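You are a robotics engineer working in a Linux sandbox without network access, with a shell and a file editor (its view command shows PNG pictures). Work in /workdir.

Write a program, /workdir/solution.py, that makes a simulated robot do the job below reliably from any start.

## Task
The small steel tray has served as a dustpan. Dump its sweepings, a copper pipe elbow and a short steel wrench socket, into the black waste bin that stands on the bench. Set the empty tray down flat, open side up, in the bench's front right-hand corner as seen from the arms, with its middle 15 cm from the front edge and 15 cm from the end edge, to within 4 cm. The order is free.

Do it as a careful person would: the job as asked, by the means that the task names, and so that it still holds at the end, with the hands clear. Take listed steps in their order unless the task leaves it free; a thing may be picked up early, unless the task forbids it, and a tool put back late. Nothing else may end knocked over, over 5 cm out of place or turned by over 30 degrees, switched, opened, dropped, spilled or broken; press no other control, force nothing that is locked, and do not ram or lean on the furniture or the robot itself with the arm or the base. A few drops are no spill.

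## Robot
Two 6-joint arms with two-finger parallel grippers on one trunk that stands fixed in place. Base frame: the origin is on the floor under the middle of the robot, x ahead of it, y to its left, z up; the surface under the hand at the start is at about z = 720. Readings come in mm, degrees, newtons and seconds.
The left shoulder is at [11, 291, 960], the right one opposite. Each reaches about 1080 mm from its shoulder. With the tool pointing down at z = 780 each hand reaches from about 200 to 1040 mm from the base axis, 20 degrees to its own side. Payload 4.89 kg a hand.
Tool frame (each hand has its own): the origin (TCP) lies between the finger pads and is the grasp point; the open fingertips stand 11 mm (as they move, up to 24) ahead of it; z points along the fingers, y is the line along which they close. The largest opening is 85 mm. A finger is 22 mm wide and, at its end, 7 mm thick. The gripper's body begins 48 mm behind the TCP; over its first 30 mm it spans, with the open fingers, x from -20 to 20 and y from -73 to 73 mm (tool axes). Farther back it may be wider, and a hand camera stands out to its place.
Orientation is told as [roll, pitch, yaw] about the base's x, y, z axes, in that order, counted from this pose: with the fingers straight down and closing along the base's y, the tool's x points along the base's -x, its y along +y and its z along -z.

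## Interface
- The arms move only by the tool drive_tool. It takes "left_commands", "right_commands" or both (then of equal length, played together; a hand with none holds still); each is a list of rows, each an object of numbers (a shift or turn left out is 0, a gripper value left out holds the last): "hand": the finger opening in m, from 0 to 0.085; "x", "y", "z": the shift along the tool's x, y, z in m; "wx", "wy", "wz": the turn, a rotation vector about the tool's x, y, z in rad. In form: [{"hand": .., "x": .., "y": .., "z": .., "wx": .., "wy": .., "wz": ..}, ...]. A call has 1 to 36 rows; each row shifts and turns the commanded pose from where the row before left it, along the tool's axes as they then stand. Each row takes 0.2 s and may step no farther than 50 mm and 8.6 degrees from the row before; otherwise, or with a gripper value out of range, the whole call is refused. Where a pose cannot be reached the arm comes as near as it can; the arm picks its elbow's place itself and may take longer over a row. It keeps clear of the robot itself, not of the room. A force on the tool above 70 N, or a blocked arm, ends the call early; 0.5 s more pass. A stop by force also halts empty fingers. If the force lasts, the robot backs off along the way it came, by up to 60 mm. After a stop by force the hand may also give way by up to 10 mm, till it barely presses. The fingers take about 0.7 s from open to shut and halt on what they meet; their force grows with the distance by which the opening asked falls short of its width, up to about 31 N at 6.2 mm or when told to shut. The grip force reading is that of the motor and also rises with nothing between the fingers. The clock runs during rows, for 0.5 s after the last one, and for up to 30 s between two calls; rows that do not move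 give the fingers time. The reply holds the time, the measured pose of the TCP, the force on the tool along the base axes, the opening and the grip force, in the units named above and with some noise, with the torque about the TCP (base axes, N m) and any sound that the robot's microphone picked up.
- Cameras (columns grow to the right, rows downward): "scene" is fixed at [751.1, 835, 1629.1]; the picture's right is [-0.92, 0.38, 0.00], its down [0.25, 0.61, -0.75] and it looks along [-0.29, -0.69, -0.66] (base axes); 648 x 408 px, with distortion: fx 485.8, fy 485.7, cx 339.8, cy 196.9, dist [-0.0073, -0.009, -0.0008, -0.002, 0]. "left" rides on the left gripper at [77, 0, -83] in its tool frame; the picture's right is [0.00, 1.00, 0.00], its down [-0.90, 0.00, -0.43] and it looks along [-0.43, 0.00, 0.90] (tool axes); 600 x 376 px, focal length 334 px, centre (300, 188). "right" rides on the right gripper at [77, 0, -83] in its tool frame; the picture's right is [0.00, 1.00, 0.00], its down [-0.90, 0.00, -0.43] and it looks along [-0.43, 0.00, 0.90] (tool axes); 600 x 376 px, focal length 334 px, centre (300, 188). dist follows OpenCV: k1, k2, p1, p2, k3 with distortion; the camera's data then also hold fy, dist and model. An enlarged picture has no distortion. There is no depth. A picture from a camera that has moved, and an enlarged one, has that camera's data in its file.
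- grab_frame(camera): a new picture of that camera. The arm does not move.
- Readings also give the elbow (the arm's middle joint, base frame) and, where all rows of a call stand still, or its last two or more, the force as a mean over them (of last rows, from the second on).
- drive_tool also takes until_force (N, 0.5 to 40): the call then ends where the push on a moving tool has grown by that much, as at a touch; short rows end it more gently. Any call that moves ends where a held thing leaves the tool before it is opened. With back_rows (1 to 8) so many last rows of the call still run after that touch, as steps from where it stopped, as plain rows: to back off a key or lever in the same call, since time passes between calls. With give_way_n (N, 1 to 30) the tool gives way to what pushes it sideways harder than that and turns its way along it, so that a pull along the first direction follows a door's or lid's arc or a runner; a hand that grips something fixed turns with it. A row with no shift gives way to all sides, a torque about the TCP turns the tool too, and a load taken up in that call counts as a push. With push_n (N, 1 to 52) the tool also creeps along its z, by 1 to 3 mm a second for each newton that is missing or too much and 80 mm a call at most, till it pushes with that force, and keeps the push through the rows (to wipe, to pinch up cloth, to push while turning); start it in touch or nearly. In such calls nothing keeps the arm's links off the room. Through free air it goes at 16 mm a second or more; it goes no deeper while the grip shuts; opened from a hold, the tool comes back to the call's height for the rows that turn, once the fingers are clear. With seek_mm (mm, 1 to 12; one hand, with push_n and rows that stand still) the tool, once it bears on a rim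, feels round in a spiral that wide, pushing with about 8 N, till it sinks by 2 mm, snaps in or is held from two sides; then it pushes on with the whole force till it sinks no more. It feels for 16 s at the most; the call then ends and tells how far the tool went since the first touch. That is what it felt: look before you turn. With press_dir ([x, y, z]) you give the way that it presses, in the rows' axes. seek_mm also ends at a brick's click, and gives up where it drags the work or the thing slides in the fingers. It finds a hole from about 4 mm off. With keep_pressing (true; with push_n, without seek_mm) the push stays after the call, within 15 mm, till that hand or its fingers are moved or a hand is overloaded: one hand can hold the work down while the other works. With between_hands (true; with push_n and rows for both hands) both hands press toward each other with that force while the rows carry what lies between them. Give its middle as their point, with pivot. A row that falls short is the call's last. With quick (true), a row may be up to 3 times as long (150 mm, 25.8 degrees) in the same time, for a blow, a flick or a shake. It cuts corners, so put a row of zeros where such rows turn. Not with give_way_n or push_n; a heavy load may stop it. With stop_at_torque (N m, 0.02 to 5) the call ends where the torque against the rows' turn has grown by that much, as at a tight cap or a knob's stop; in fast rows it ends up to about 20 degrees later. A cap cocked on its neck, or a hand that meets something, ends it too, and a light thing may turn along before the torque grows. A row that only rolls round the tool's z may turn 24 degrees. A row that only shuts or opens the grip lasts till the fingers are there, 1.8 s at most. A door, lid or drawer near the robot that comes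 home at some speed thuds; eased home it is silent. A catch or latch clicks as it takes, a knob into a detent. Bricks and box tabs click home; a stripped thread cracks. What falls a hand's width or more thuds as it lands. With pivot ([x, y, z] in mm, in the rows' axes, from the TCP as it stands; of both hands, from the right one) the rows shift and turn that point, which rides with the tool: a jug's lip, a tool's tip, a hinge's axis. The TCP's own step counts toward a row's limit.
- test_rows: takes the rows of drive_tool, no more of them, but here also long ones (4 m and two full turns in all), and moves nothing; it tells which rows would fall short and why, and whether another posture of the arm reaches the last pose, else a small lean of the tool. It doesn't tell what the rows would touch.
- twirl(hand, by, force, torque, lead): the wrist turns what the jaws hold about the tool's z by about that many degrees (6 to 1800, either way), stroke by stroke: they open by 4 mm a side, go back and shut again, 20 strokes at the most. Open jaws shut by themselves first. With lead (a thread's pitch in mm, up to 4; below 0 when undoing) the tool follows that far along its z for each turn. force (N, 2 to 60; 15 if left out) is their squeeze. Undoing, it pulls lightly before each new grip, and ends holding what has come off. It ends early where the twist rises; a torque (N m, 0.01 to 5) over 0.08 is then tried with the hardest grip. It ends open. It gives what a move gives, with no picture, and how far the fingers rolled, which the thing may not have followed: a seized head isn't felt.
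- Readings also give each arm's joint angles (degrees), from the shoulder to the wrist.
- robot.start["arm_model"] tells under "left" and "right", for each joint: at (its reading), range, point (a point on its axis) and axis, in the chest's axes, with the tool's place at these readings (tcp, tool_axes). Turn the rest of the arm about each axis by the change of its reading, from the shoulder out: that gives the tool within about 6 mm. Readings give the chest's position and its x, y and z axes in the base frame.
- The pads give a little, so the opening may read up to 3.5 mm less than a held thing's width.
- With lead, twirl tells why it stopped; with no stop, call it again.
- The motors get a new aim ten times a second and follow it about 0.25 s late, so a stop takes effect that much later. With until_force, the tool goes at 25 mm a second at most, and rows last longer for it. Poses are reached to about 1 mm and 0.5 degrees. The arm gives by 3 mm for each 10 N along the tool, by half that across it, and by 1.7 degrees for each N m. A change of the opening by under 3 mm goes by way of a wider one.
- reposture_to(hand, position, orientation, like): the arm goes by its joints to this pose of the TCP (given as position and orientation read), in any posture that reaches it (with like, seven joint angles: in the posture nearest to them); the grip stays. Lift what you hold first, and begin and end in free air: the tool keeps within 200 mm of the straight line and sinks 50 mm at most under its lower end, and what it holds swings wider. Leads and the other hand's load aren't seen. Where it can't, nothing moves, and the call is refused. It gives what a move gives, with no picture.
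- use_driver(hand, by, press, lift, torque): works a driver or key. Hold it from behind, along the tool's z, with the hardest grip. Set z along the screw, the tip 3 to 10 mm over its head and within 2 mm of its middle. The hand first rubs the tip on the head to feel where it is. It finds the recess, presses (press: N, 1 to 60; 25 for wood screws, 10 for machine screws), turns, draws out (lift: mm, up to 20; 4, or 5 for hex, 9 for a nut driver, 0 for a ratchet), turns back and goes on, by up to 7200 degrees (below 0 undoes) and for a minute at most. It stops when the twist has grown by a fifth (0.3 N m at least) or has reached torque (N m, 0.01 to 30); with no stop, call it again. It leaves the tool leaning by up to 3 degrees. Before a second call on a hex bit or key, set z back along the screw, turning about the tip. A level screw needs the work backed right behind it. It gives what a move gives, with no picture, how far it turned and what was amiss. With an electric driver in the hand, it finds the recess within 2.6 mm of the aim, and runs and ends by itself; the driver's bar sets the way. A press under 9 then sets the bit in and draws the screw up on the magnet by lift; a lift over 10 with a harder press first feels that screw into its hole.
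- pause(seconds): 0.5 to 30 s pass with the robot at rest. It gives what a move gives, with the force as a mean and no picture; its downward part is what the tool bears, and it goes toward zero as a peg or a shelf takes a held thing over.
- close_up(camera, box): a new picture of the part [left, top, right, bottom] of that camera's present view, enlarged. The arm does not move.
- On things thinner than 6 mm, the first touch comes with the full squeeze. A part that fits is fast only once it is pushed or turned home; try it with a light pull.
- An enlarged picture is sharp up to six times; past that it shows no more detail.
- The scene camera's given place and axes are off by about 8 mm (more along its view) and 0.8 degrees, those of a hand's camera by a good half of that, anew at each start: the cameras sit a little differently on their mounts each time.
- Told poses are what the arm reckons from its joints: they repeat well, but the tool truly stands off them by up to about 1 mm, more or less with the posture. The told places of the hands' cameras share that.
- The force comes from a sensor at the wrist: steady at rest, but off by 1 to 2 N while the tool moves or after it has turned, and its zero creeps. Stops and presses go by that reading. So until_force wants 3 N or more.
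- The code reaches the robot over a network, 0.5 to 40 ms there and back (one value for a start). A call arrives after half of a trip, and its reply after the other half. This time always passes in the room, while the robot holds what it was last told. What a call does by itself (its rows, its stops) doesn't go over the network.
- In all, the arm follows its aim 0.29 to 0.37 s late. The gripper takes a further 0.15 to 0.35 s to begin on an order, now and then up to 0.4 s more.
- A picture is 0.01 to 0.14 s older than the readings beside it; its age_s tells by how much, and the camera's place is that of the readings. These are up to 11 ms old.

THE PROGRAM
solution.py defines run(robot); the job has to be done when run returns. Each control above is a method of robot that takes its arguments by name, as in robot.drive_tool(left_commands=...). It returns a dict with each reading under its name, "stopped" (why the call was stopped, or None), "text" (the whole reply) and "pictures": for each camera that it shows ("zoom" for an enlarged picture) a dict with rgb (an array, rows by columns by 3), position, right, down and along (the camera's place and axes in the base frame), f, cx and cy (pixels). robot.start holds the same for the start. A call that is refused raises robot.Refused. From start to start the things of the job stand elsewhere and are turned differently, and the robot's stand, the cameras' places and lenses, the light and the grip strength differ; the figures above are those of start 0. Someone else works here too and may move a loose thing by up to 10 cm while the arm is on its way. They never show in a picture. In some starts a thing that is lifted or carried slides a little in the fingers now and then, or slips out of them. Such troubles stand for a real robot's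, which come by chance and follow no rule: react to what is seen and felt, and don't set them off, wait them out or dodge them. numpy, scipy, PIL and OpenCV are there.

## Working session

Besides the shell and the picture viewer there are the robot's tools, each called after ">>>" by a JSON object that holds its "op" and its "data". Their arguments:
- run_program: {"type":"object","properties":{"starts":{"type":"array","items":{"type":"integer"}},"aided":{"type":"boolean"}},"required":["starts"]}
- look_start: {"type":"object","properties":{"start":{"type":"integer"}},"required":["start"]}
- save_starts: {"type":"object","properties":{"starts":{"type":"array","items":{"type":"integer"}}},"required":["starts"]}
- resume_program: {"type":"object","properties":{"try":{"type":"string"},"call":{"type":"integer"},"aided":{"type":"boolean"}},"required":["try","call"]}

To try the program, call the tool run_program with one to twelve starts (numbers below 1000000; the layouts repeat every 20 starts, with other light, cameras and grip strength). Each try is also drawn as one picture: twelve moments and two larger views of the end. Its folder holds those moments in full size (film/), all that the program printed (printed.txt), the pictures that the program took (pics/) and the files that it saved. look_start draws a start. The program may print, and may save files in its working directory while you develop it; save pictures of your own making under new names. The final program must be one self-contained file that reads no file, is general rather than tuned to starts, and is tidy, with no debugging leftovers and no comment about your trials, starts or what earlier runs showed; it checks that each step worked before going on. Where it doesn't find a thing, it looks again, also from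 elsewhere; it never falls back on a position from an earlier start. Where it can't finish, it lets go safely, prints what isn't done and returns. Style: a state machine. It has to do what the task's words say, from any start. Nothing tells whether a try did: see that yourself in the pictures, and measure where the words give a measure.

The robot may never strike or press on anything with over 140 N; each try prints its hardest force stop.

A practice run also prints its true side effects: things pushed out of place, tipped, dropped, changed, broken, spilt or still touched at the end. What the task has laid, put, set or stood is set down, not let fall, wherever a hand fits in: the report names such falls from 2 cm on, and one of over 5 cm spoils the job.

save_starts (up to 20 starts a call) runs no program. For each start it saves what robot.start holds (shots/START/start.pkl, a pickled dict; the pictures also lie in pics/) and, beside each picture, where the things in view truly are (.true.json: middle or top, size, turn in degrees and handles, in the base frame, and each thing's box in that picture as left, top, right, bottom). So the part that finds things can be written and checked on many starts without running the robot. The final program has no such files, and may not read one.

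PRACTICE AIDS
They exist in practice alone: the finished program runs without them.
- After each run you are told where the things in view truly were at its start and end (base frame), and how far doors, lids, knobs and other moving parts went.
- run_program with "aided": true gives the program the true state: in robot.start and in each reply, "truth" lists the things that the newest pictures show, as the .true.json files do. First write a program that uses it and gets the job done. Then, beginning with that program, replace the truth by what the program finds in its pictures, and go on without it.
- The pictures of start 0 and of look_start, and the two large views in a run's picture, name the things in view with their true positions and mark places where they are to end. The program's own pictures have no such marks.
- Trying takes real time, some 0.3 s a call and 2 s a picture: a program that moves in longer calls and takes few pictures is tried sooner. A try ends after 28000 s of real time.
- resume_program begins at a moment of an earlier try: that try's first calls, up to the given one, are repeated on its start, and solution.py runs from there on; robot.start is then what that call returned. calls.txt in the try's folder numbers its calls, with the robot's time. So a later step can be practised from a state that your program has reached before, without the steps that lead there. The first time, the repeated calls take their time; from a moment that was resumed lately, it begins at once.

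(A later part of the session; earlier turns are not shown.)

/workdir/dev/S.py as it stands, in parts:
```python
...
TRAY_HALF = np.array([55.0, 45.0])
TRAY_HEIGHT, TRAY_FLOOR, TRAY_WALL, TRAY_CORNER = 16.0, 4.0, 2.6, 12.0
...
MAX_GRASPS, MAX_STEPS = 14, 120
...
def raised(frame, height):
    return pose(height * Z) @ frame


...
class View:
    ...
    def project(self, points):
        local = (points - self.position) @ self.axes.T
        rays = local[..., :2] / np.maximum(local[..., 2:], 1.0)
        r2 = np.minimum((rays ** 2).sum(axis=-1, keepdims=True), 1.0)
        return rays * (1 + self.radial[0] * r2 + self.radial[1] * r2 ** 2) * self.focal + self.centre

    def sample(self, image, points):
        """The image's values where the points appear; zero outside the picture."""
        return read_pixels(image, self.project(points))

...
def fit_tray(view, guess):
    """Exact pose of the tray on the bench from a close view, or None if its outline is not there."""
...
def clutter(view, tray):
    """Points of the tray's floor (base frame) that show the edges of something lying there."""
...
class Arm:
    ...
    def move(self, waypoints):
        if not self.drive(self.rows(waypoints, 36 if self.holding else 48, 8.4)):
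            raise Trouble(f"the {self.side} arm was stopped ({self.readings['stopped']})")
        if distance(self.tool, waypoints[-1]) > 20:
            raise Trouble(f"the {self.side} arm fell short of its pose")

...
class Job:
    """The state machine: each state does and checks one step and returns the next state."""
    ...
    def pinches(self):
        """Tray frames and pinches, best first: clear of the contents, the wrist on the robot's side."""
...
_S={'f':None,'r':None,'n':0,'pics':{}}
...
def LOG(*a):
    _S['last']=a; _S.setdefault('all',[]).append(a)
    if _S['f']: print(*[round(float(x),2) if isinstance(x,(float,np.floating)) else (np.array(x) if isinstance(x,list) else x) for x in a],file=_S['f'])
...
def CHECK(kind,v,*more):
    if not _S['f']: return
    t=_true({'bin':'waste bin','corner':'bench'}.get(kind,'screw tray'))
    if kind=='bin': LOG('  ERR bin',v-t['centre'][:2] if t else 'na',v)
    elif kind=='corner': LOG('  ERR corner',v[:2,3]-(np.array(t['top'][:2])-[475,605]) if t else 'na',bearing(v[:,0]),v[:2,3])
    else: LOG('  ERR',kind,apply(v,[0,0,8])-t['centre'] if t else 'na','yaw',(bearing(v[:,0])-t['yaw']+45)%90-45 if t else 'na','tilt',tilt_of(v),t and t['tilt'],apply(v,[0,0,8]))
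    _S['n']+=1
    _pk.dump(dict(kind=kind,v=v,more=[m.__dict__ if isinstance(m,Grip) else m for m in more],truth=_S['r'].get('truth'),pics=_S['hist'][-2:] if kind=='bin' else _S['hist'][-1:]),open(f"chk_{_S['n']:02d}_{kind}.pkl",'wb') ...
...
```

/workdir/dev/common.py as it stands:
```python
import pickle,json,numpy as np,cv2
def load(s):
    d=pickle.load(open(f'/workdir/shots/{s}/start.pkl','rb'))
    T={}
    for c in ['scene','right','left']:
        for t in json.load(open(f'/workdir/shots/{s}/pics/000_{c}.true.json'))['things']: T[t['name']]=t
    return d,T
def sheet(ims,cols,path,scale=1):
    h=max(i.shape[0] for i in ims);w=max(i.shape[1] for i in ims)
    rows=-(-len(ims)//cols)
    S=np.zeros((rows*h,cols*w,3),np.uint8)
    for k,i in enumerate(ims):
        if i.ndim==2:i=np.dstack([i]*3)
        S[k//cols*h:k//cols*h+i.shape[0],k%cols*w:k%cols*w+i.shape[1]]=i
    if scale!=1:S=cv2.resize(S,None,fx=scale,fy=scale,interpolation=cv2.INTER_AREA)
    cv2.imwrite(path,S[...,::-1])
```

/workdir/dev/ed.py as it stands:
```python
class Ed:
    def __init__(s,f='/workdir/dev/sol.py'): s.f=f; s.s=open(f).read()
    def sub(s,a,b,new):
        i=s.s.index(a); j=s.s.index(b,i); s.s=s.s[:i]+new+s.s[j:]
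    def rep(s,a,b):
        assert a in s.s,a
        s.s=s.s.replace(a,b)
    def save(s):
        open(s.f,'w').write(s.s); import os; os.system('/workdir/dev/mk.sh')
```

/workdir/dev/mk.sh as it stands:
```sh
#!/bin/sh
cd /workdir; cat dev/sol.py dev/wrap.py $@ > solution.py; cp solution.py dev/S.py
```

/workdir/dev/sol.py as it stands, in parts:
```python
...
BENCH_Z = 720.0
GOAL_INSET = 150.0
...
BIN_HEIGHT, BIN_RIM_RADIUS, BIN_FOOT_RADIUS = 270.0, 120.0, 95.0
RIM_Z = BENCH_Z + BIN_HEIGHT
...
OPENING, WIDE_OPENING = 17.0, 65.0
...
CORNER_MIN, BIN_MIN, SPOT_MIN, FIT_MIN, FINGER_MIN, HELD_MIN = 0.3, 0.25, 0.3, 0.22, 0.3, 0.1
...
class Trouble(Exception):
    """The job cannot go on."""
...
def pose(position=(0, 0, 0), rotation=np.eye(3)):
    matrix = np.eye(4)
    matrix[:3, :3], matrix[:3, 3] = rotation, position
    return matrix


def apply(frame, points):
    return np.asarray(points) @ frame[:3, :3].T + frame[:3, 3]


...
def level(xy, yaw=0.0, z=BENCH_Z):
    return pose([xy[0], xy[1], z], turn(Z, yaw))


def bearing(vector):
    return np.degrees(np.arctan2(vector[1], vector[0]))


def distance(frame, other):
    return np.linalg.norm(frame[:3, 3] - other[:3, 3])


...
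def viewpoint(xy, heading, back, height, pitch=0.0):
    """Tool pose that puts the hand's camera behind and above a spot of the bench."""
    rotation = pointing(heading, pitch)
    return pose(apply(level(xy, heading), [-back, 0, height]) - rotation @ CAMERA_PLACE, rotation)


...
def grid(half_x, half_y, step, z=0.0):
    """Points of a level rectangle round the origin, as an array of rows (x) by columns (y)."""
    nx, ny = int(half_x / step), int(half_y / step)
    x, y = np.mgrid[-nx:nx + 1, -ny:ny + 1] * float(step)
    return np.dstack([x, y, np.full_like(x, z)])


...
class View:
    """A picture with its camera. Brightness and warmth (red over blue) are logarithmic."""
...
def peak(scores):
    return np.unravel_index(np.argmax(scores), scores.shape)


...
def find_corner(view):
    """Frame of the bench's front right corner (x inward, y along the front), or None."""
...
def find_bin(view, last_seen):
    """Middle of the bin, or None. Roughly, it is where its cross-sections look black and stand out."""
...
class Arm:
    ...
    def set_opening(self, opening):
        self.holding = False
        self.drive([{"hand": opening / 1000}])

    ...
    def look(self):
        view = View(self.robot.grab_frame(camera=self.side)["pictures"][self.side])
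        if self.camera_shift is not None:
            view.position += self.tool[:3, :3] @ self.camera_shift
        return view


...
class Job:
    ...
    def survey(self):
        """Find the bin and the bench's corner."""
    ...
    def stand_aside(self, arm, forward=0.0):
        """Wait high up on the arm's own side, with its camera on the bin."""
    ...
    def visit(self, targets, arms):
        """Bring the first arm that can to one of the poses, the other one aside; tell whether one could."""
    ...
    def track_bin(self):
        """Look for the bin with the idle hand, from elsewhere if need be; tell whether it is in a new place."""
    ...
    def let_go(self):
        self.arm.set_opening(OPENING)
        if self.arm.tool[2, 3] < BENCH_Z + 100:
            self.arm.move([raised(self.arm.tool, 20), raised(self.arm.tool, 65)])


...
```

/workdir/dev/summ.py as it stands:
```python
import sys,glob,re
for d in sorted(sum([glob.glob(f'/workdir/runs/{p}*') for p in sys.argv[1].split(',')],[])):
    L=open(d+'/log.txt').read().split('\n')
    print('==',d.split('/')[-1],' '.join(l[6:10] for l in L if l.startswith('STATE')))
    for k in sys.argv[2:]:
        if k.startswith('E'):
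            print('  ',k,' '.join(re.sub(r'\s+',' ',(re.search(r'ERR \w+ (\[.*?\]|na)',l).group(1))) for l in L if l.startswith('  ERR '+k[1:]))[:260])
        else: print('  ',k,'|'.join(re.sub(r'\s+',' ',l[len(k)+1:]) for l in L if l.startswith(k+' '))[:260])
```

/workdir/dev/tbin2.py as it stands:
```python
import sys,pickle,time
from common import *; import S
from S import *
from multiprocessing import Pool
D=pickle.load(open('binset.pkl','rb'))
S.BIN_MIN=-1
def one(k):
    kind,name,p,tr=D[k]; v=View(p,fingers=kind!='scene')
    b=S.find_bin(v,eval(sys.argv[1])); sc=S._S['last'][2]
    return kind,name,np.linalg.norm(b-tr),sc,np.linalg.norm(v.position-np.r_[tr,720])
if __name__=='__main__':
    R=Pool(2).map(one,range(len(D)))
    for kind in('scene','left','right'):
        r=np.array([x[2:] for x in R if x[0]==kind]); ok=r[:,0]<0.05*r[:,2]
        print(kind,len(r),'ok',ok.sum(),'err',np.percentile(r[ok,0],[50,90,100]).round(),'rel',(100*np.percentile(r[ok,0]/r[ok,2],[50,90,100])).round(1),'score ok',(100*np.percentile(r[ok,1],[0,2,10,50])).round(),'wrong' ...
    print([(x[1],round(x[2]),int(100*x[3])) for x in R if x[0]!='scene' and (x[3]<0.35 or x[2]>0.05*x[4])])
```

View /workdir/dev/show.png

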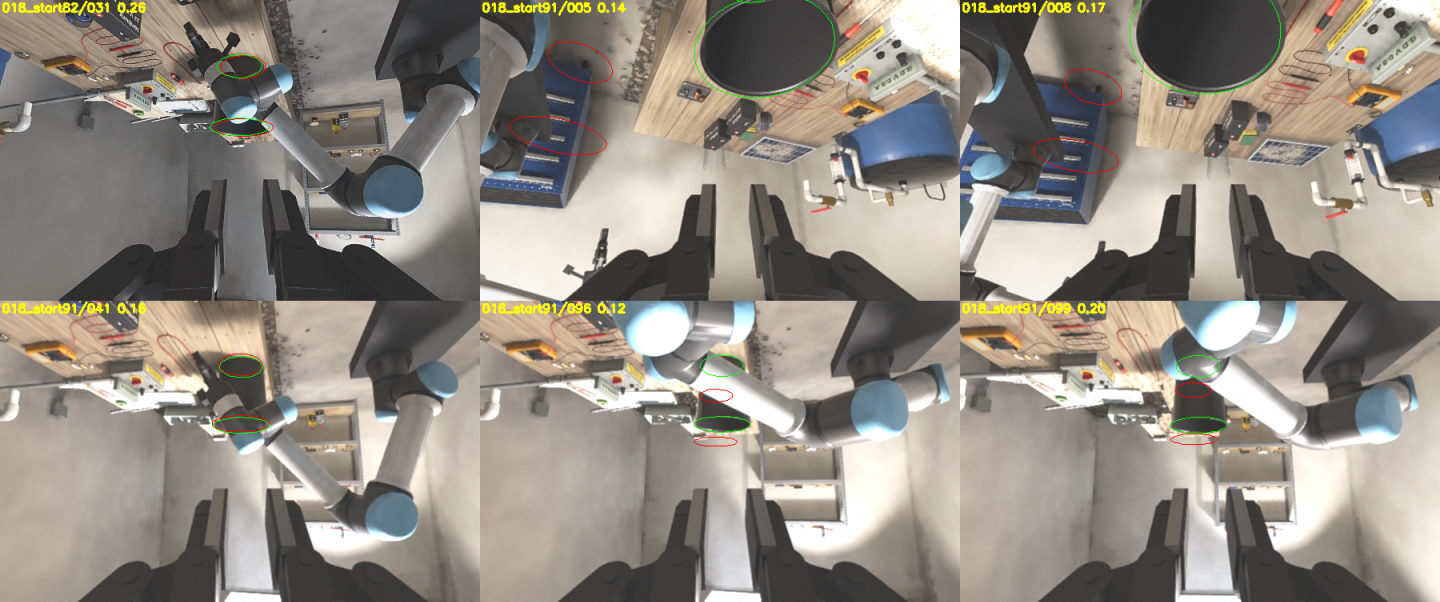

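```bash
cd /workdir/dev; python - <<'E'
from ed import Ed
e=Ed()
e.rep('''def refine(score''','''def peaks(scores, points, apart, count):
    """Indices of the highest scores whose points lie apart from each other, the highest first."""
    scores = scores.copy()
    for _ in range(count):
        index = peak(scores)
        yield index
        scores[..., np.linalg.norm(points - points[index[-2:]], axis=2) < apart] = -np.inf


def refine(score''')
e.sub('''    rough = area[peak(scores)]''','''    middle, score = refine(lambda middle''','''    guesses = [] if last_seen is None else [last_seen]
    for index in peaks(scores, area, 200, 5):
        line_of_sight = level(area[index], bearing(view.position - area[index]))
        guesses.extend(apply(line_of_sight, grid(180, 6, 6))[..., :2].reshape(-1, 2))
''')
e.sub('''    found = []
    while len(found) < 3''','''def fit_tray''','''    LOG('spot', scores.max())
    return [level(points[i, j], yaws[k]) for k, i, j in peaks(scores, points, 90, 3) if scores[k, i, j] > SPOT_MIN]


''')
e.rep("guesses, [8, 8])","guesses, [8, 8], tries=2)")
e.save()
E
time python tbin2.py None
```

```text
scene 60 ok 51 err [13. 29. 49.] rel [1.1 2.4 3.7] score ok [34. 39. 50. 58.] wrong [16. 18. 19. 19. 20. 21. 23. 23.]
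left 237 ok 231 err [ 7. 14. 22.] rel [0.8 1.7 2.5] score ok [47. 48. 51. 57.] wrong [16. 17. 19. 20. 20. 25.]
right 26 ok 26 err [10. 21. 28.] rel [0.8 1.8 2.6] score ok [16. 21. 27. 43.] wrong []
[('018_start82/031', 17, 26), ('018_start82/032', 13, 27), ('018_start91/005', 632, 18), ('018_start91/008', 692, 19), ('018_start91/010', 426, 17), ('018_start91/041', 21, 15), ('018_start91/044', 6, 27), ('018_start94/005', 953, 20), ('018_start94/008', 707, 24), ('018_start94/010', 935, 16)]
real	0m56.693s
user	1m50.795s
sys	0m0.274s
```

```bash
cd /workdir/dev; python - <<'E'
from ed import Ed
e=Ed()
e.rep("peaks(scores, area, 200, 5)","peaks(scores, area, 200, 2)")
e.rep("grid(180, 6, 6)","grid(90, 6, 6)")
e.rep("guesses, [8, 8], tries=2)","guesses, [8, 8])")
e.rep("        state = self.survey\n","        state = self.search_bin\n")
e.sub('''    def survey(self):''','''    def search_tray''','''    def search_bin(self):
        """Sweep the left hand's camera along the bench until the bin is found."""
        for arm in self.arms:
            arm.set_opening(OPENING)
        for across in (350, 600, 50, -400):
            self.stand_aside(self.left, aim=(650, across))
            if self.track_bin():
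                self.stand_aside(self.left)
                return self.search_corner
        raise Trouble("the bin is not to be seen")

    def search_corner(self):
        """Look for the bench's front right corner until two views agree on it."""
        seen = [find_corner(View(self.robot.start["pictures"]["right"]))]
        for forward, aside in ((0, 0), (-60, -90), (60, 90), (-120, 200), (80, -220)):
            around = self.right.base + [450, 0] if seen[-1] is None else seen[-1][:2, 3]
            if self.visit([viewpoint(around + [forward, 120 + aside], 0, -30, 400, -10)], [self.right]):
                corner = find_corner(self.right.look())
                if corner is not None and any(distance(corner, old) < 20 for old in seen if old is not None):
                    CHECK('corner', corner)
                    self.corner, self.goal = corner, corner @ pose([GOAL_INSET, GOAL_INSET, 0])
                    return self.search_tray
                seen.append(corner)
        raise Trouble("the bench's front right corner is not to be seen")

''')
e.sub('''    def stand_aside(self''','''        pitch = np.degrees(np.arctan2(np.linalg.norm(sight''','''    def stand_aside(self, arm, forward=0.0, aim=None):
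        """Wait high up on the arm's own side, with its camera on the bin or on another aim."""
        post = np.r_[arm.base + [380 + forward, 300 if arm is self.left else -30], RIM_Z + 330]
        sight = np.r_[self.bin if aim is None else aim, BENCH_Z + BIN_HEIGHT / 2] - post
''')
e.sub('''    def track_bin(self):''','''    def scan_bench''','''    def track_bin(self):
        """Look for the bin with the idle hand; tell whether two views agree that it is in a new place."""
        idle = self.left if self.arm is self.right else self.right
        sighting = self.bin
        for next_post in (-80, 120, 40, 0):
            view = idle.look()
            middle = find_bin(view, sighting)
            if middle is not None:
                CHECK('bin', middle)
                tolerance = 0.04 * np.linalg.norm(np.r_[middle, BENCH_Z] - view.position)
                if self.bin is not None and np.linalg.norm(middle - self.bin) < tolerance:
                    break
                if sighting is not None and np.linalg.norm(middle - sighting) < tolerance:
                    self.bin = middle
                    return True
                sighting = middle
            if sighting is None:
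                break
            self.stand_aside(idle, next_post, sighting)
        return False

''')
e.rep('''            self.let_go()
            self.stand_aside(self.arm)
        print''','''            self.let_go()
            if self.bin is not None:
                self.stand_aside(self.arm)
        print''')
e.save()
E
python tbin2.py None | head -3; python tbin2.py tr | head -3; time python mock.py 'list(range(80))'
```

```text
scene 60 ok 52 err [13. 29. 49.] rel [1.1 2.4 3.7] score ok [31. 34. 50. 58.] wrong [12. 14. 15. 15. 16. 17. 18. 19.]
left 237 ok 231 err [ 7. 15. 22.] rel [0.8 1.7 2.5] score ok [47. 48. 51. 57.] wrong [13. 14. 14. 15. 16. 19.]
right 26 ok 25 err [10. 22. 28.] rel [0.8 1.8 2.6] score ok [16. 21. 27. 44.] wrong [12.]
scene 60 ok 59 err [12. 28. 49.] rel [1.  2.3 3.7] score ok [27. 29. 39. 57.] wrong [19.]
left 237 ok 237 err [ 7. 14. 22.] rel [0.8 1.7 2.5] score ok [44. 47. 51. 57.] wrong []
right 26 ok 26 err [10. 21. 28.] rel [0.8 1.8 2.6] score ok [16. 21. 27. 43.] wrong []
0 of 80 cpu [0.2 0.8 2.6]
real	0m18.986s
user	0m37.158s
sys	0m0.115s
```

>>> {"op": "run_program", "data": {"starts": [94,91,82,81,84,86,87,88,89,90], "aided": true}}

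```text
start 94: the program ran to its end; ended at 69 s after 49 calls; force stops 0; side effects: none; picture: runs/019_start94/film.png
truly, at the start (base frame, mm): copper elbow middle [634.0, -20.0, 736.0], turned -90.0 degrees; waste bin middle [563.0, 507.0, 855.0], turned 77.0 degrees; socket middle [582.0, -20.0, 738.0], turned -90.0 degrees; screw tray middle [610.0, -20.0, 728.0], turned -90.0 degrees; plank bench top top [940.0, 140.0, 720.0], turned -90.0 degrees
truly, at the end (base frame, mm): copper elbow middle [537.0, 559.0, 737.0], turned -42.0 degrees; waste bin middle [563.0, 507.0, 855.0], turned 77.0 degrees; socket middle [582.0, 433.0, 732.0], turned 110.0 degrees; screw tray middle [616.0, -315.0, 728.0], turned -90.0 degrees; plank bench top top [940.0, 140.0, 720.0], turned -90.0 degrees
Done: the elbow and the socket are in the bin, and the empty tray stands in the corner.

start 91: the program ran to its end; ended at 129 s after 95 calls; force stops 0; side effects: none; picture: runs/019_start91/film.png
truly, at the start (base frame, mm): copper elbow middle [684.0, 30.0, 736.0], turned -90.0 degrees; waste bin middle [620.0, 527.0, 855.0], turned 92.0 degrees; socket middle [632.0, 30.0, 738.0], turned -90.0 degrees; screw tray middle [660.0, 30.0, 728.0], turned -90.0 degrees; plank bench top top [990.0, 190.0, 720.0], turned -90.0 degrees
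truly, at the end (base frame, mm): copper elbow middle [581.0, 573.0, 737.0], turned 163.0 degrees; waste bin middle [619.0, 527.0, 855.0], turned 92.0 degrees; socket middle [639.0, 453.0, 733.0], turned 163.0 degrees; screw tray middle [664.0, -264.0, 728.0], turned -91.0 degrees; plank bench top top [990.0, 190.0, 720.0], turned -90.0 degrees
The tray slipped out of the fingers; looking for it.
Done: the elbow and the socket are in the bin, and the empty tray stands in the corner.

start 82: the program ran to its end; ended at 108 s after 73 calls; force stops 0; side effects: none; picture: runs/019_start82/film.png
truly, at the start (base frame, mm): copper elbow middle [734.0, -20.0, 736.0], turned -90.0 degrees; waste bin middle [700.0, 435.0, 855.0], turned -94.0 degrees; socket middle [682.0, -20.0, 738.0], turned -90.0 degrees; screw tray middle [710.0, -20.0, 728.0], turned -90.0 degrees; plank bench top top [1040.0, 140.0, 720.0], turned -90.0 degrees
truly, at the end (base frame, mm): copper elbow middle [731.0, 401.0, 737.0], turned 19.0 degrees; waste bin middle [700.0, 435.0, 855.0], turned -94.0 degrees; socket middle [632.0, 398.0, 732.0], turned -179.0 degrees; screw tray middle [713.0, -315.0, 728.0], turned -90.0 degrees; plank bench top top [1040.0, 140.0, 720.0], turned -90.0 degrees
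Done: the elbow and the socket are in the bin, and the empty tray stands in the corner.

start 81: the program ran to its end; ended at 133 s after 102 calls; force stops 0; side effects: none; picture: runs/019_start81/film.png
truly, at the start (base frame, mm): copper elbow middle [734.0, -20.0, 736.0], turned -90.0 degrees; waste bin middle [684.0, 309.0, 855.0], turned -113.0 degrees; socket middle [682.0, -20.0, 738.0], turned -90.0 degrees; screw tray middle [710.0, -20.0, 728.0], turned -90.0 degrees; plank bench top top [1040.0, 140.0, 720.0], turned -90.0 degrees
truly, at the end (base frame, mm): copper elbow middle [639.0, 318.0, 737.0], turned 97.0 degrees; waste bin middle [684.0, 309.0, 855.0], turned -113.0 degrees; socket middle [654.0, 297.0, 732.0], turned 10.0 degrees; screw tray middle [715.0, -315.0, 728.0], turned -91.0 degrees; plank bench top top [1040.0, 140.0, 720.0], turned -90.0 degrees
The tray slipped out of the fingers; looking for it.
The tray slipped out of the fingers; looking for it.
Done: the elbow and the socket are in the bin, and the empty tray stands in the corner.

start 84: the program ran to its end; ended at 70 s after 49 calls; force stops 0; side effects: none; picture: runs/019_start84/film.png
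truly, at the start (base frame, mm): copper elbow middle [684.0, -70.0, 736.0], turned -90.0 degrees; waste bin middle [619.0, 389.0, 855.0], turned 21.0 degrees; socket middle [632.0, -70.0, 738.0], turned -90.0 degrees; screw tray middle [660.0, -70.0, 728.0], turned -90.0 degrees; plank bench top top [990.0, 90.0, 720.0], turned -90.0 degrees
truly, at the end (base frame, mm): copper elbow middle [682.0, 379.0, 741.0], turned 154.0 degrees; waste bin middle [618.0, 389.0, 855.0], turned 22.0 degrees; socket middle [673.0, 341.0, 732.0], turned 106.0 degrees; screw tray middle [670.0, -372.0, 728.0], turned -90.0 degrees; plank bench top top [990.0, 90.0, 720.0], turned -90.0 degrees
Done: the elbow and the socket are in the bin, and the empty tray stands in the corner.

start 86: the program ran to its end; ended at 69 s after 49 calls; force stops 0; side effects: none; picture: runs/019_start86/film.png
truly, at the start (base frame, mm): copper elbow middle [684.0, -20.0, 736.0], turned -90.0 degrees; waste bin middle [628.0, 385.0, 855.0], turned 147.0 degrees; socket middle [632.0, -20.0, 738.0], turned -90.0 degrees; screw tray middle [660.0, -20.0, 728.0], turned -90.0 degrees; plank bench top top [990.0, 140.0, 720.0], turned -90.0 degrees
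truly, at the end (base frame, mm): copper elbow middle [602.0, 371.0, 736.0], turned -21.0 degrees; waste bin middle [628.0, 385.0, 855.0], turned 147.0 degrees; socket middle [669.0, 317.0, 732.0], turned 108.0 degrees; screw tray middle [667.0, -319.0, 728.0], turned -90.0 degrees; plank bench top top [990.0, 140.0, 720.0], turned -90.0 degrees
Done: the elbow and the socket are in the bin, and the empty tray stands in the corner.

start 87: the program ran to its end; ended at 467 s after 291 calls; force stops 0; side effects: none; picture: runs/019_start87/film.png
truly, at the start (base frame, mm): copper elbow middle [634.0, 30.0, 736.0], turned -90.0 degrees; waste bin middle [565.0, 373.0, 855.0], turned 179.0 degrees; socket middle [582.0, 30.0, 738.0], turned -90.0 degrees; screw tray middle [610.0, 30.0, 728.0], turned -90.0 degrees; plank bench top top [940.0, 190.0, 720.0], turned -90.0 degrees
truly, at the end (base frame, mm): copper elbow middle [534.0, 424.0, 736.0], turned 43.0 degrees; waste bin middle [565.0, 372.0, 855.0], turned 179.0 degrees; socket middle [484.0, 367.0, 738.0], turned 30.0 degrees; screw tray middle [624.0, -254.0, 728.0], turned -90.0 degrees; plank bench top top [940.0, 190.0, 720.0], turned -90.0 degrees
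Done: the elbow and the socket are in the bin, and the empty tray stands in the corner.

start 88: the program ran to its end; ended at 72 s after 49 calls; force stops 0; side effects: none; picture: runs/019_start88/film.png
truly, at the start (base frame, mm): copper elbow middle [634.0, -20.0, 736.0], turned -90.0 degrees; waste bin middle [581.0, 288.0, 855.0], turned -65.0 degrees; socket middle [582.0, -20.0, 738.0], turned -90.0 degrees; screw tray middle [610.0, -20.0, 728.0], turned -90.0 degrees; plank bench top top [940.0, 140.0, 720.0], turned -90.0 degrees
truly, at the end (base frame, mm): copper elbow middle [606.0, 265.0, 736.0], turned -75.0 degrees; waste bin middle [580.0, 287.0, 855.0], turned -65.0 degrees; socket middle [553.0, 218.0, 733.0], turned 53.0 degrees; screw tray middle [618.0, -321.0, 728.0], turned -90.0 degrees; plank bench top top [940.0, 140.0, 720.0], turned -90.0 degrees
Done: the elbow and the socket are in the bin, and the empty tray stands in the corner.

start 89: the program ran to its end; ended at 123 s after 89 calls; force stops 0; side effects: none; picture: runs/019_start89/film.png
truly, at the start (base frame, mm): copper elbow middle [734.0, 30.0, 736.0], turned -90.0 degrees; waste bin middle [671.0, 309.0, 855.0], turned -92.0 degrees; socket middle [682.0, 30.0, 738.0], turned -90.0 degrees; screw tray middle [710.0, 30.0, 728.0], turned -90.0 degrees; plank bench top top [1040.0, 190.0, 720.0], turned -90.0 degrees
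truly, at the end (base frame, mm): copper elbow middle [738.0, 321.0, 745.0], turned 67.0 degrees; waste bin middle [672.0, 309.0, 855.0], turned -92.0 degrees; socket middle [660.0, 332.0, 732.0], turned 165.0 degrees; screw tray middle [717.0, -272.0, 728.0], turned -90.0 degrees; plank bench top top [1040.0, 190.0, 720.0], turned -90.0 degrees
The tray slipped out of the fingers; looking for it.
Done: the elbow and the socket are in the bin, and the empty tray stands in the corner.

start 90: the program ran to its end; ended at 68 s after 49 calls; force stops 0; side effects: none; picture: runs/019_start90/film.png
truly, at the start (base frame, mm): copper elbow middle [734.0, -70.0, 736.0], turned -90.0 degrees; waste bin middle [654.0, 220.0, 855.0], turned 176.0 degrees; socket middle [682.0, -70.0, 738.0], turned -90.0 degrees; screw tray middle [710.0, -70.0, 728.0], turned -90.0 degrees; plank bench top top [1040.0, 90.0, 720.0], turned -90.0 degrees
truly, at the end (base frame, mm): copper elbow middle [686.0, 241.0, 737.0], turned 124.0 degrees; waste bin middle [654.0, 220.0, 855.0], turned 176.0 degrees; socket middle [650.0, 154.0, 738.0], turned -169.0 degrees; screw tray middle [714.0, -380.0, 728.0], turned -90.0 degrees; plank bench top top [1040.0, 90.0, 720.0], turned -90.0 degrees
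Done: the elbow and the socket are in the bin, and the empty tray stands in the corner.
```

```bash
cd /workdir; python dev/summ.py 019 | cut -c1-330; grep '^STATE grasp\|^fingers\|ERR tray\|ERR corner\|^touch\|^held\|^clutter\|^down\|ERR rel\|thud' runs/019_start87/log.txt | sed -E 's/\] \[[^]]*\]/]/' | cut -c1-130 | head -90
```

```text
== 019_start81 sear sear sear deci gras lift reco sear deci sear look deci deci gras lift pour deli reco sear deci gras deli look deci chec chec deci fini
== 019_start82 sear sear sear deci deci gras lift pour put_ deli look deci deci gras deli look deci chec chec deci fini
== 019_start84 sear sear sear deci gras lift pour deli look deci chec chec deci fini
== 019_start86 sear sear sear deci gras lift pour deli look deci chec chec deci fini
== 019_start87 sear sear sear deci gras lift pour deli look deci gras lift pour put_ deli look deci gras lift pour put_ deli look deci gras lift pour put_ deli look deci gras lift pour put_ deli look deci chec chec deci gras lift pour put_ deli look deci gras lift pour put_ deli look deci gras lift pour put_ deli look deci gras 
== 019_start88 sear sear sear deci gras lift pour deli look deci chec chec deci fini
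== 019_start89 sear sear sear deci gras lift reco sear deci sear look deci deci gras lift pour deli look deci chec chec deci fini
== 019_start90 sear sear sear deci gras lift pour deli look deci chec chec deci fini
== 019_start91 sear sear sear deci deci gras lift reco sear deci sear look deci gras lift pour deli look deci chec chec deci fini
== 019_start94 sear sear sear deci gras lift pour deli look deci chec chec deci fini
  ERR corner [-2.9  3.6] 0.0 [ 462.1 -411.4]
fingers 0.59 [ 7 -1]
clutter [1946 1417 1051  711]
  ERR tray [3.4 1.9 0. ] yaw -0.15 tilt 0.0 0 [613.4  31.9 728. ]
STATE grasp
touch True -1.58
held 0.29 [ 1.8  2.8  1.7  1.  -1.1]
held 0.3 [-0.2  2.6 -0.3  1.8 -2.2]
held 0.38 [ 1.2  3.9  1.3  0.7 -2.1]
    t 36.0 right 20 [ 584.8  324.5 1074.1] 2.9 thud, thud 
held 0.31 [ 0.1  2.2  0.7  2.  -2.6]
down -0.89
  ERR release [ 2.   1.2 -0.9] yaw -0.0 tilt 0.04 0 [ 613.  -261.8  727.1]
clutter [280 187 110  12]
  ERR tray [-3.4 -2.1  0. ] yaw 0.22 tilt 0.0 0 [ 607.6 -265.1  728. ]
STATE grasp
touch True -1.38
held 0.26 [-3.4  2.   1.7  0.3 -2.2]
held 0.23 [-2.8  3.6  3.5  1.2 -2.9]
held 0.21 [-4.1  0.6  0.2  0.4 -2. ]
held 0.31 [-4.3  1.9  0.9 -1.  -2.9]
down -0.2
  ERR release [-5.1 -1.8 -0.2] yaw 0.37 tilt 0.5 0 [ 607.9 -264.8  727.8]
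clutter [278 169  80  10]
  ERR tray [-3.7 -2.   0. ] yaw -0.17 tilt 0.0 0 [ 608.3 -265.   728. ]
STATE grasp
touch True -1.08
held 0.25 [-3.   2.4  3.  -0.  -1.5]
held 0.31 [-3.7  2.1  3.2 -4.  -2.4]
held 0.18 [-5.4 -1.  -0.6  0.4 -2.2]
held 0.3 [-3.9  2.6  2.8 -1.6 -1.8]
down 0.08
  ERR release [-5.1 -2.   0.1] yaw -0.31 tilt 0.1 0 [ 608.9 -265.   728.1]
clutter [282 180  98  12]
  ERR tray [-3.9 -0.9  0. ] yaw -0.63 tilt 0.0 0 [ 610.1 -263.9  728. ]
STATE grasp
touch True -1.18
held 0.25 [-3.5  1.6  1.8 -0.8 -1.2]
held 0.32 [-3.1  2.4  3.  -3.6 -1.6]
held 0.19 [-1.5 -0.7  0.1  0.3  1.7]
held 0.28 [-4.7  0.5  0.3  0.2 -2.4]
down -0.64
  ERR release [-6.4  0.7 -0.6] yaw -0.67 tilt 0.35 0 [ 610.6 -264.3  727.4]
clutter [464 240  46   0]
  ERR tray [-3.6  1.5  0. ] yaw 0.16 tilt 0.0 0 [ 612.4 -263.5  728. ]
STATE grasp
touch True -1.28
held 0.25 [-2.9  1.5  3.6 -0.6 -3. ]
held 0.32 [-4.8  2.4  0.3 -4.1 -0.7]
held 0.21 [-1.6 -1.2  1.9  0.2  0.7]
held 0.29 [-5.4 -0.2  0.4  0.  -2.7]
down 0.67
  ERR release [-7.4  0.6  0.7] yaw -0.74 tilt 0.24 0 [ 612.6 -263.4  728.7]
clutter [24  6  0  0]
  ERR tray [ 2.2 -1.8  0. ] yaw -0.49 tilt 0.0 0 [ 622.2 -265.8  728. ]
clutter [585 348 154   2]
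  ERR tray [-2.1  2.   0. ] yaw -0.53 tilt 0.0 0 [ 617.9 -262.   728. ]
STATE grasp
touch True -1.38
held 0.27 [-2.7  2.6  1.4 -1.2 -1.6]
held 0.33 [-3.7  2.5  0.3 -3.9 -1.6]
held 0.2 [-1.6  2.2  3.7  0.4 -2.2]
held 0.31 [-2.7  3.   2.3 -0.  -2.3]
down -0.83
  ERR release [-1.6  1.4 -0.8] yaw 0.43 tilt 0.13 0 [ 618.4 -261.6  727.2]
clutter [511 274  61   1]
  ERR tray [-3.6  2.   0. ] yaw 0.13 tilt 0.0 0 [ 616.4 -261.   728. ]
STATE grasp
touch True -1.18
held 0.25 [-3.1  2.1  2.1 -1.1 -1.6]
held 0.22 [-2.5  3.6  4.4  1.3 -2.4]
held 0.19 [-3.9  0.4  0.6 -0.2 -1.9]
held 0.3 [-3.3  2.6  2.6 -1.3 -2.2]
down -0.11
  ERR release [-3.4  0.1 -0.1] yaw 0.1 tilt 0.19 0 [ 616.6 -260.9  727.9]
clutter [513 254  58   0]
  ERR tray [-3.1  2.2  0. ] yaw -0.0 tilt 0.0 0 [ 616.9 -258.8  728. ]
STATE grasp
touch True -1.28
held 0.26 [-3.1  2.   2.7 -0.8 -1.9]
held 0.3 [-4.1  2.7  1.3 -3.8 -1.2]
held 0.19 [-1.5 -0.9 -0.1  0.4  2.8]
held 0.27 [-4.7  0.6  0.4  0.2 -2.4]
down 0.77
  ERR release [-6.1  0.9 -0.2] yaw -0.82 tilt 0.41 1 [ 616.9 -259.1  728.8]
clutter [492 274  50   0]
  ERR tray [-3.6  1.5  0. ] yaw -0.15 tilt 0.0 0 [ 619.4 -258.5  728. ]
STATE grasp
touch True -1.28
held 0.26 [-2.6  2.4  2.9 -0.5 -1.6]
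```

```bash
cd /workdir/dev; cat > trayset.py <<'E'
import glob,pickle,sys
from common import *; import S
from S import *
D=[]
for f in sorted(glob.glob('/workdir/runs/0[1-9]*/chk_*_tray.pkl')):
    d=pickle.load(open(f,'rb')); T={t['name']:t for t in d['truth'] or []}
    if 'screw tray' not in T: continue
    c=np.array(T['screw tray']['centre'])
    inside=''.join(n[0] for n in('copper elbow','socket') if n in T and np.linalg.norm(T[n]['centre']-c)<60)
    p=d['pics'][-1]; v=View(p); tr=fit_tray(v,d['v'])
    if tr is None: continue
    D.append((f.split('/')[-2][1:].replace('start','')+'/'+f.split('_')[-2],inside,p,tr))
pickle.dump(D,open('trayset.pkl','wb'))
import collections; print(collections.Counter(d[1] for d in D))
E
python trayset.py; cat > tclut.py <<'E'
import pickle
from common import *; import S
from S import *
D=pickle.load(open('trayset.pkl','rb'))
R=[]
for n,ins,p,tr in D:
    v=View(p); clutter(v,tr); R.append(S._S['last'][1][0])
def crop(k):
    n,ins,p,tr=D[k]; v=View(p); q=v.project(apply(tr,grid(66,56,0.5,8))).astype(np.float32)
    im=cv2.remap(p['rgb'],q[...,0],q[...,1],cv2.INTER_CUBIC); cv2.putText(im,f'{n} {ins} {R[k]}',(2,14),0,0.5,(255,255,0),1); return im
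E=[k for k in np.argsort(R)[::-1] if not D[k][1]]; F=[k for k in np.argsort(R) if D[k][1]]
seen={};E2=[]
for k in E:
    r=D[k][0].split('/')[0]; seen[r]=seen.get(r,0)+1
    if seen[r]<=1 or (seen[r]in(8,12,15)): E2.append(k)
sheet([crop(k) for k in E2[:7]+F[:7]],7,'show.png')
E
python tclut.py
```

```text
Counter({'cs': 111, '': 111, 'c': 9, 's': 4})
```

View /workdir/dev/show.png

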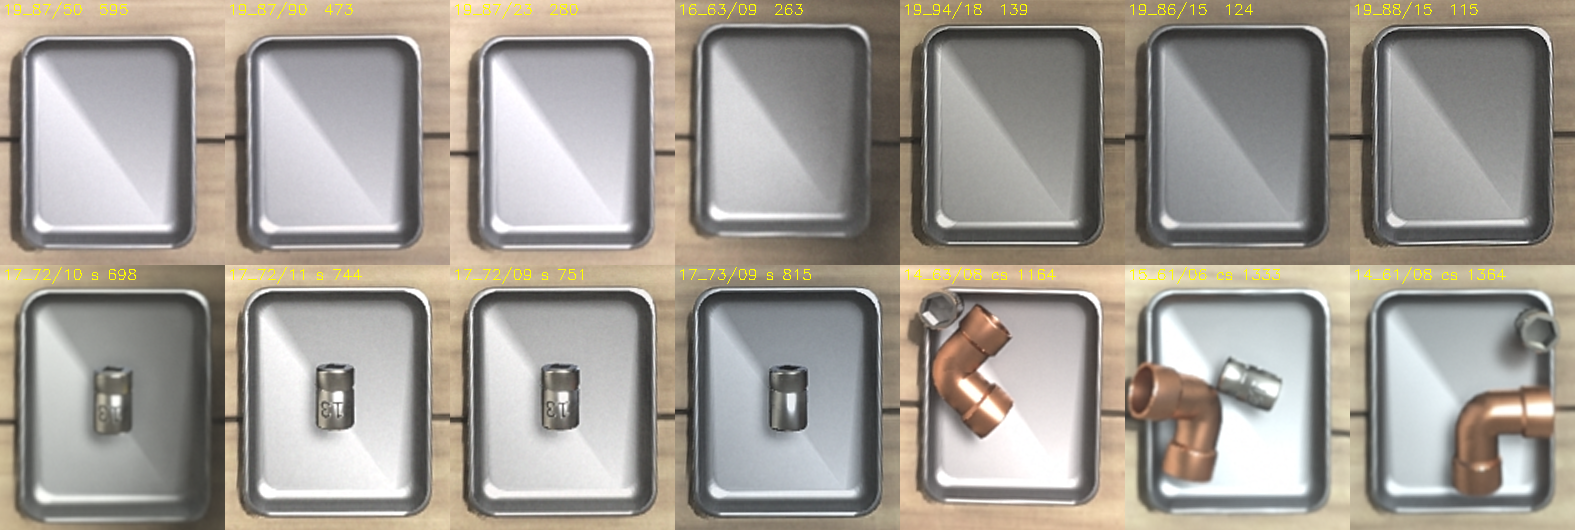

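```bash
cd /workdir/dev; cat > tclut2.py <<'E'
import pickle
from common import *; import S
from S import *
D=pickle.load(open('trayset.pkl','rb'))
V=[View(d[2]) for d in D]
def old(v,tr,ins):
    points = apply(tr, grid(*(TRAY_HALF - ins), 1.0, TRAY_FLOOR + 4))
    light = cv2.GaussianBlur(v.sample(v.brightness, points), (0, 0), 0.8)
    return np.hypot(*np.gradient(light))
def med(v,tr,ins):
    points = apply(tr, grid(*(TRAY_HALF - ins), 1.0, TRAY_FLOOR + 4))
    light = cv2.GaussianBlur(v.sample(v.brightness, points), (0, 0), 0.8)
    gx,gy=np.gradient(light)
    return np.hypot(gx-np.median(gx,axis=1,keepdims=True),gy-np.median(gy,axis=0))
def tang(v,tr,ins,band=20):
    o=grid(*(TRAY_HALF - ins), 1.0, TRAY_FLOOR + 4)
    light = cv2.GaussianBlur(v.sample(v.brightness, apply(tr,o)), (0, 0), 0.8)
    return np.linalg.norm(np.dstack(np.gradient(light))*(abs(o[...,:2])<TRAY_HALF-band),axis=2)
rng=np.random.default_rng(0)
for f,ins in((old,13),(old,17),(med,13),(med,10),(tang,13),(tang,10),(tang,6)):
    E=[f(v,d[3]@level(rng.uniform(-1.5,1.5,2),rng.uniform(-1,1),0),ins) for v,d in zip(V,D)]
    print(f.__name__,ins,*[f"| {t}: "+' '.join(str(fn([(e>t).sum() for e,d in zip(E,D) if d[1]==k])) for k,fn in(('',max),('s',min),('c',min),('cs',min))) for t in(0.04,0.06,0.08,0.1)])
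E
python tclut2.py
```

```text
old 13 | 0.04: 1035 1017 2086 1495 | 0.06: 700 705 1570 1176 | 0.08: 491 506 1226 939 | 0.1: 293 335 955 735
old 17 | 0.04: 296 955 1942 1181 | 0.06: 103 680 1512 959 | 0.08: 0 500 1206 793 | 0.1: 0 346 947 598
med 13 | 0.04: 354 960 1935 1428 | 0.06: 107 628 1461 1118 | 0.08: 11 454 1106 801 | 0.1: 8 313 854 514
med 10 | 0.04: 533 1002 2033 1846 | 0.06: 176 644 1515 1348 | 0.08: 61 466 1125 937 | 0.1: 42 313 870 611
tang 13 | 0.04: 243 961 1757 1175 | 0.06: 91 692 1374 929 | 0.08: 0 481 1089 721 | 0.1: 0 347 863 587
tang 10 | 0.04: 244 946 1778 1389 | 0.06: 95 698 1378 1094 | 0.08: 0 513 1096 818 | 0.1: 0 332 869 644
tang 6 | 0.04: 252 957 1748 1512 | 0.06: 97 703 1360 1149 | 0.08: 0 520 1097 843 | 0.1: 0 336 871 656
```

```bash
cd /workdir/dev; cat > tcrowd.py <<'E'
import pickle,collections
from common import *; import S
from S import *
D=pickle.load(open('trayset.pkl','rb')); C=collections.Counter(); N=collections.defaultdict(list)
for n,ins,p,tr in D:
    j=Job.__new__(Job); j.tray=tr; j.litter=clutter(View(p),tr); j.corner=np.eye(4); j.misses=0
    f,g=j.pinches()[0]; C[ins,g.side,round(g.ahead)]+=1; N[ins].append(len(j.litter))
print(sorted(C.items()),{k:(min(v),max(v)) for k,v in N.items()})
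E
python tcrowd.py; python - <<'E'
from ed import Ed
e=Ed()
e.sub('def clutter','def spot_parts','''def clutter(view, tray):
    """Points of the tray's floor (base frame) that show edges other than those of its own walls."""
    floor = grid(*(TRAY_HALF - 12), 1.0, TRAY_FLOOR + 4)
    points = apply(tray, floor)
    light = cv2.GaussianBlur(view.sample(view.brightness, points), (0, 0), 0.8)
    off_the_walls = abs(floor[..., :2]) < TRAY_HALF - 20
    edges = np.linalg.norm(np.dstack(np.gradient(light)) * off_the_walls, axis=2)
    LOG('clutter', [(edges > t).sum() for t in (0.06, 0.08, 0.1, 0.13)])
    return points[edges > 0.1]


''')
e.rep("self.full = len(self.litter) > 40","self.full = len(self.litter) > 30 and self.pours < MAX_POURS")
e.rep("self.grasps = self.misses = 0","self.grasps = self.misses = self.pours = 0")
e.rep("MAX_GRASPS, MAX_STEPS = 14, 120","MAX_POURS, MAX_GRASPS, MAX_STEPS = 2, 14, 120")
e.rep('''            self.arm.move(self.pour_poses[1:])
''','''            self.arm.move(self.pour_poses[1:])
            self.pours += 1
''')
e.rep('''        arm.move([raised(over_tray, 20)])
        arm.set_opening(OPENING)
''','''        arm.move([raised(over_tray, 20)])
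        arm.set_opening(OPENING)
        self.pours = 0
''')
e.save()
E
python tcrowd.py; cd ..; for s in 81 89 91; do echo == $s; grep -B4 "STATE recover" runs/019_start$s/log.txt | grep -v '^bin\|ERR bin' | sed -E 's/\] \[[^]]*\]/]/' | cut -c1-130; done
```

```text
[(('', -1, 26), 111), (('c', -1, 26), 4), (('c', 1, 26), 5), (('cs', -1, -6), 46), (('cs', -1, 26), 46), (('cs', 1, 26), 19), (('s', -1, 26), 4)] {'cs': (745, 1616), '': (0, 166), 'c': (947, 1158), 's': (331, 523)}
[(('', -1, 26), 111), (('c', -1, 26), 9), (('cs', -1, 26), 108), (('cs', 1, 26), 3), (('s', -1, 26), 4)] {'cs': (619, 1582), '': (0, 0), 'c': (889, 1084), 's': (331, 523)}
== 81
    t 24.0 right 1 [721.9 -64.2 751.1] 2.7  
held 0.32 [-0.5 -1.  -0.6  0.9 -2. ]
STATE lift
    t 26.4 right 12 [717.4  -5.5 939.9] 0.0  stopped in row 9 (right hand): the held thing left the tool; the comma
STATE recover
--
    t 81.6 right 20 [ 631.2  343.5 1073.5] 3.0 thud, thud 
    t 87.6 right 27 [ 712.4   48.1 1088.1] 3.0  
STATE deliver
    t 91.4 right 15 [ 724.9 -351.5  795.3] 0.0 thud stopped in row 15 (right hand): the held thing left the tool; the comm
STATE recover
== 89
    t 26.6 right 1 [689.6 -13.9 751.4] 2.9  
held 0.39 [ 2.3 -0.7  0.6 -0.4 -0.1]
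STATE lift
    t 28.9 right 11 [688.2  20.  944.1] 0.0  stopped in row 9 (right hand): the held thing left the tool; the comma
STATE recover
== 91
    t 35.6 left 1 [671.  -12.5 751.2] 2.8  
held 0.28 [-0.8 -1.6  0.9 -0.3 -1.6]
STATE lift
    t 37.7 left 14 [666.3  81.7 881. ] 0.0  stopped in row 8 (left hand): the held thing left the tool; the comman
STATE recover
```

```bash
cd /workdir/dev; python - <<'E'
import glob,pickle,collections,numpy as np
import S
from S import *
A=collections.defaultdict(list)
for f in sorted(glob.glob('/workdir/runs/01[0189]*/chk_*_held.pkl')):
    d=pickle.load(open(f,'rb')); T={t['name']:t for t in d['truth'] or []}
    if 'screw tray' in T and T['screw tray']['centre'][2]>1000 and 'copper elbow' in T and T['copper elbow']['centre'][2]>1000:
        g=d['more'][1]; A[g['side'],round(g['ahead'])].append(T['screw tray']['tilt'])
for k,v in A.items(): print(k,len(v),np.percentile(v,[0,50,90,100]))
E
grep -h "^touch" ../runs/01[0189]*/log.txt | awk '$3>1.5 || $2=="False"' | wc -l; grep -A6 "^STATE grasp" ../runs/018_start82/log.txt | grep -v '^bin\|ERR bin' | head -4 | cut -c1-100; grep -m3 "^held\|^touch" ../runs/018_start82/log.txt
```

```text
(-1, 26) 61 [0. 1. 4. 8.]
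(-1, -6) 20 [0.  1.  1.3 5. ]
(1, 26) 2 [1. 1. 1. 1.]
1
STATE grasp
    t 32.1 left 5 [722.7  22.5 794.3] [ 24.7  46.8   0.   91.6 166.  101.9  21.7] 17.2  
    t 34.7 left 15 [722.9  23.2 767.2] [ 24.6  49.5   0.   91.6 168.8 101.8  21.7] 17.2  stopped in 
touch True 15.92
touch True 15.92
touch True -0.88
held 0.35 [ 3.8  0.4  1.1 -0.1 -0.4]
```

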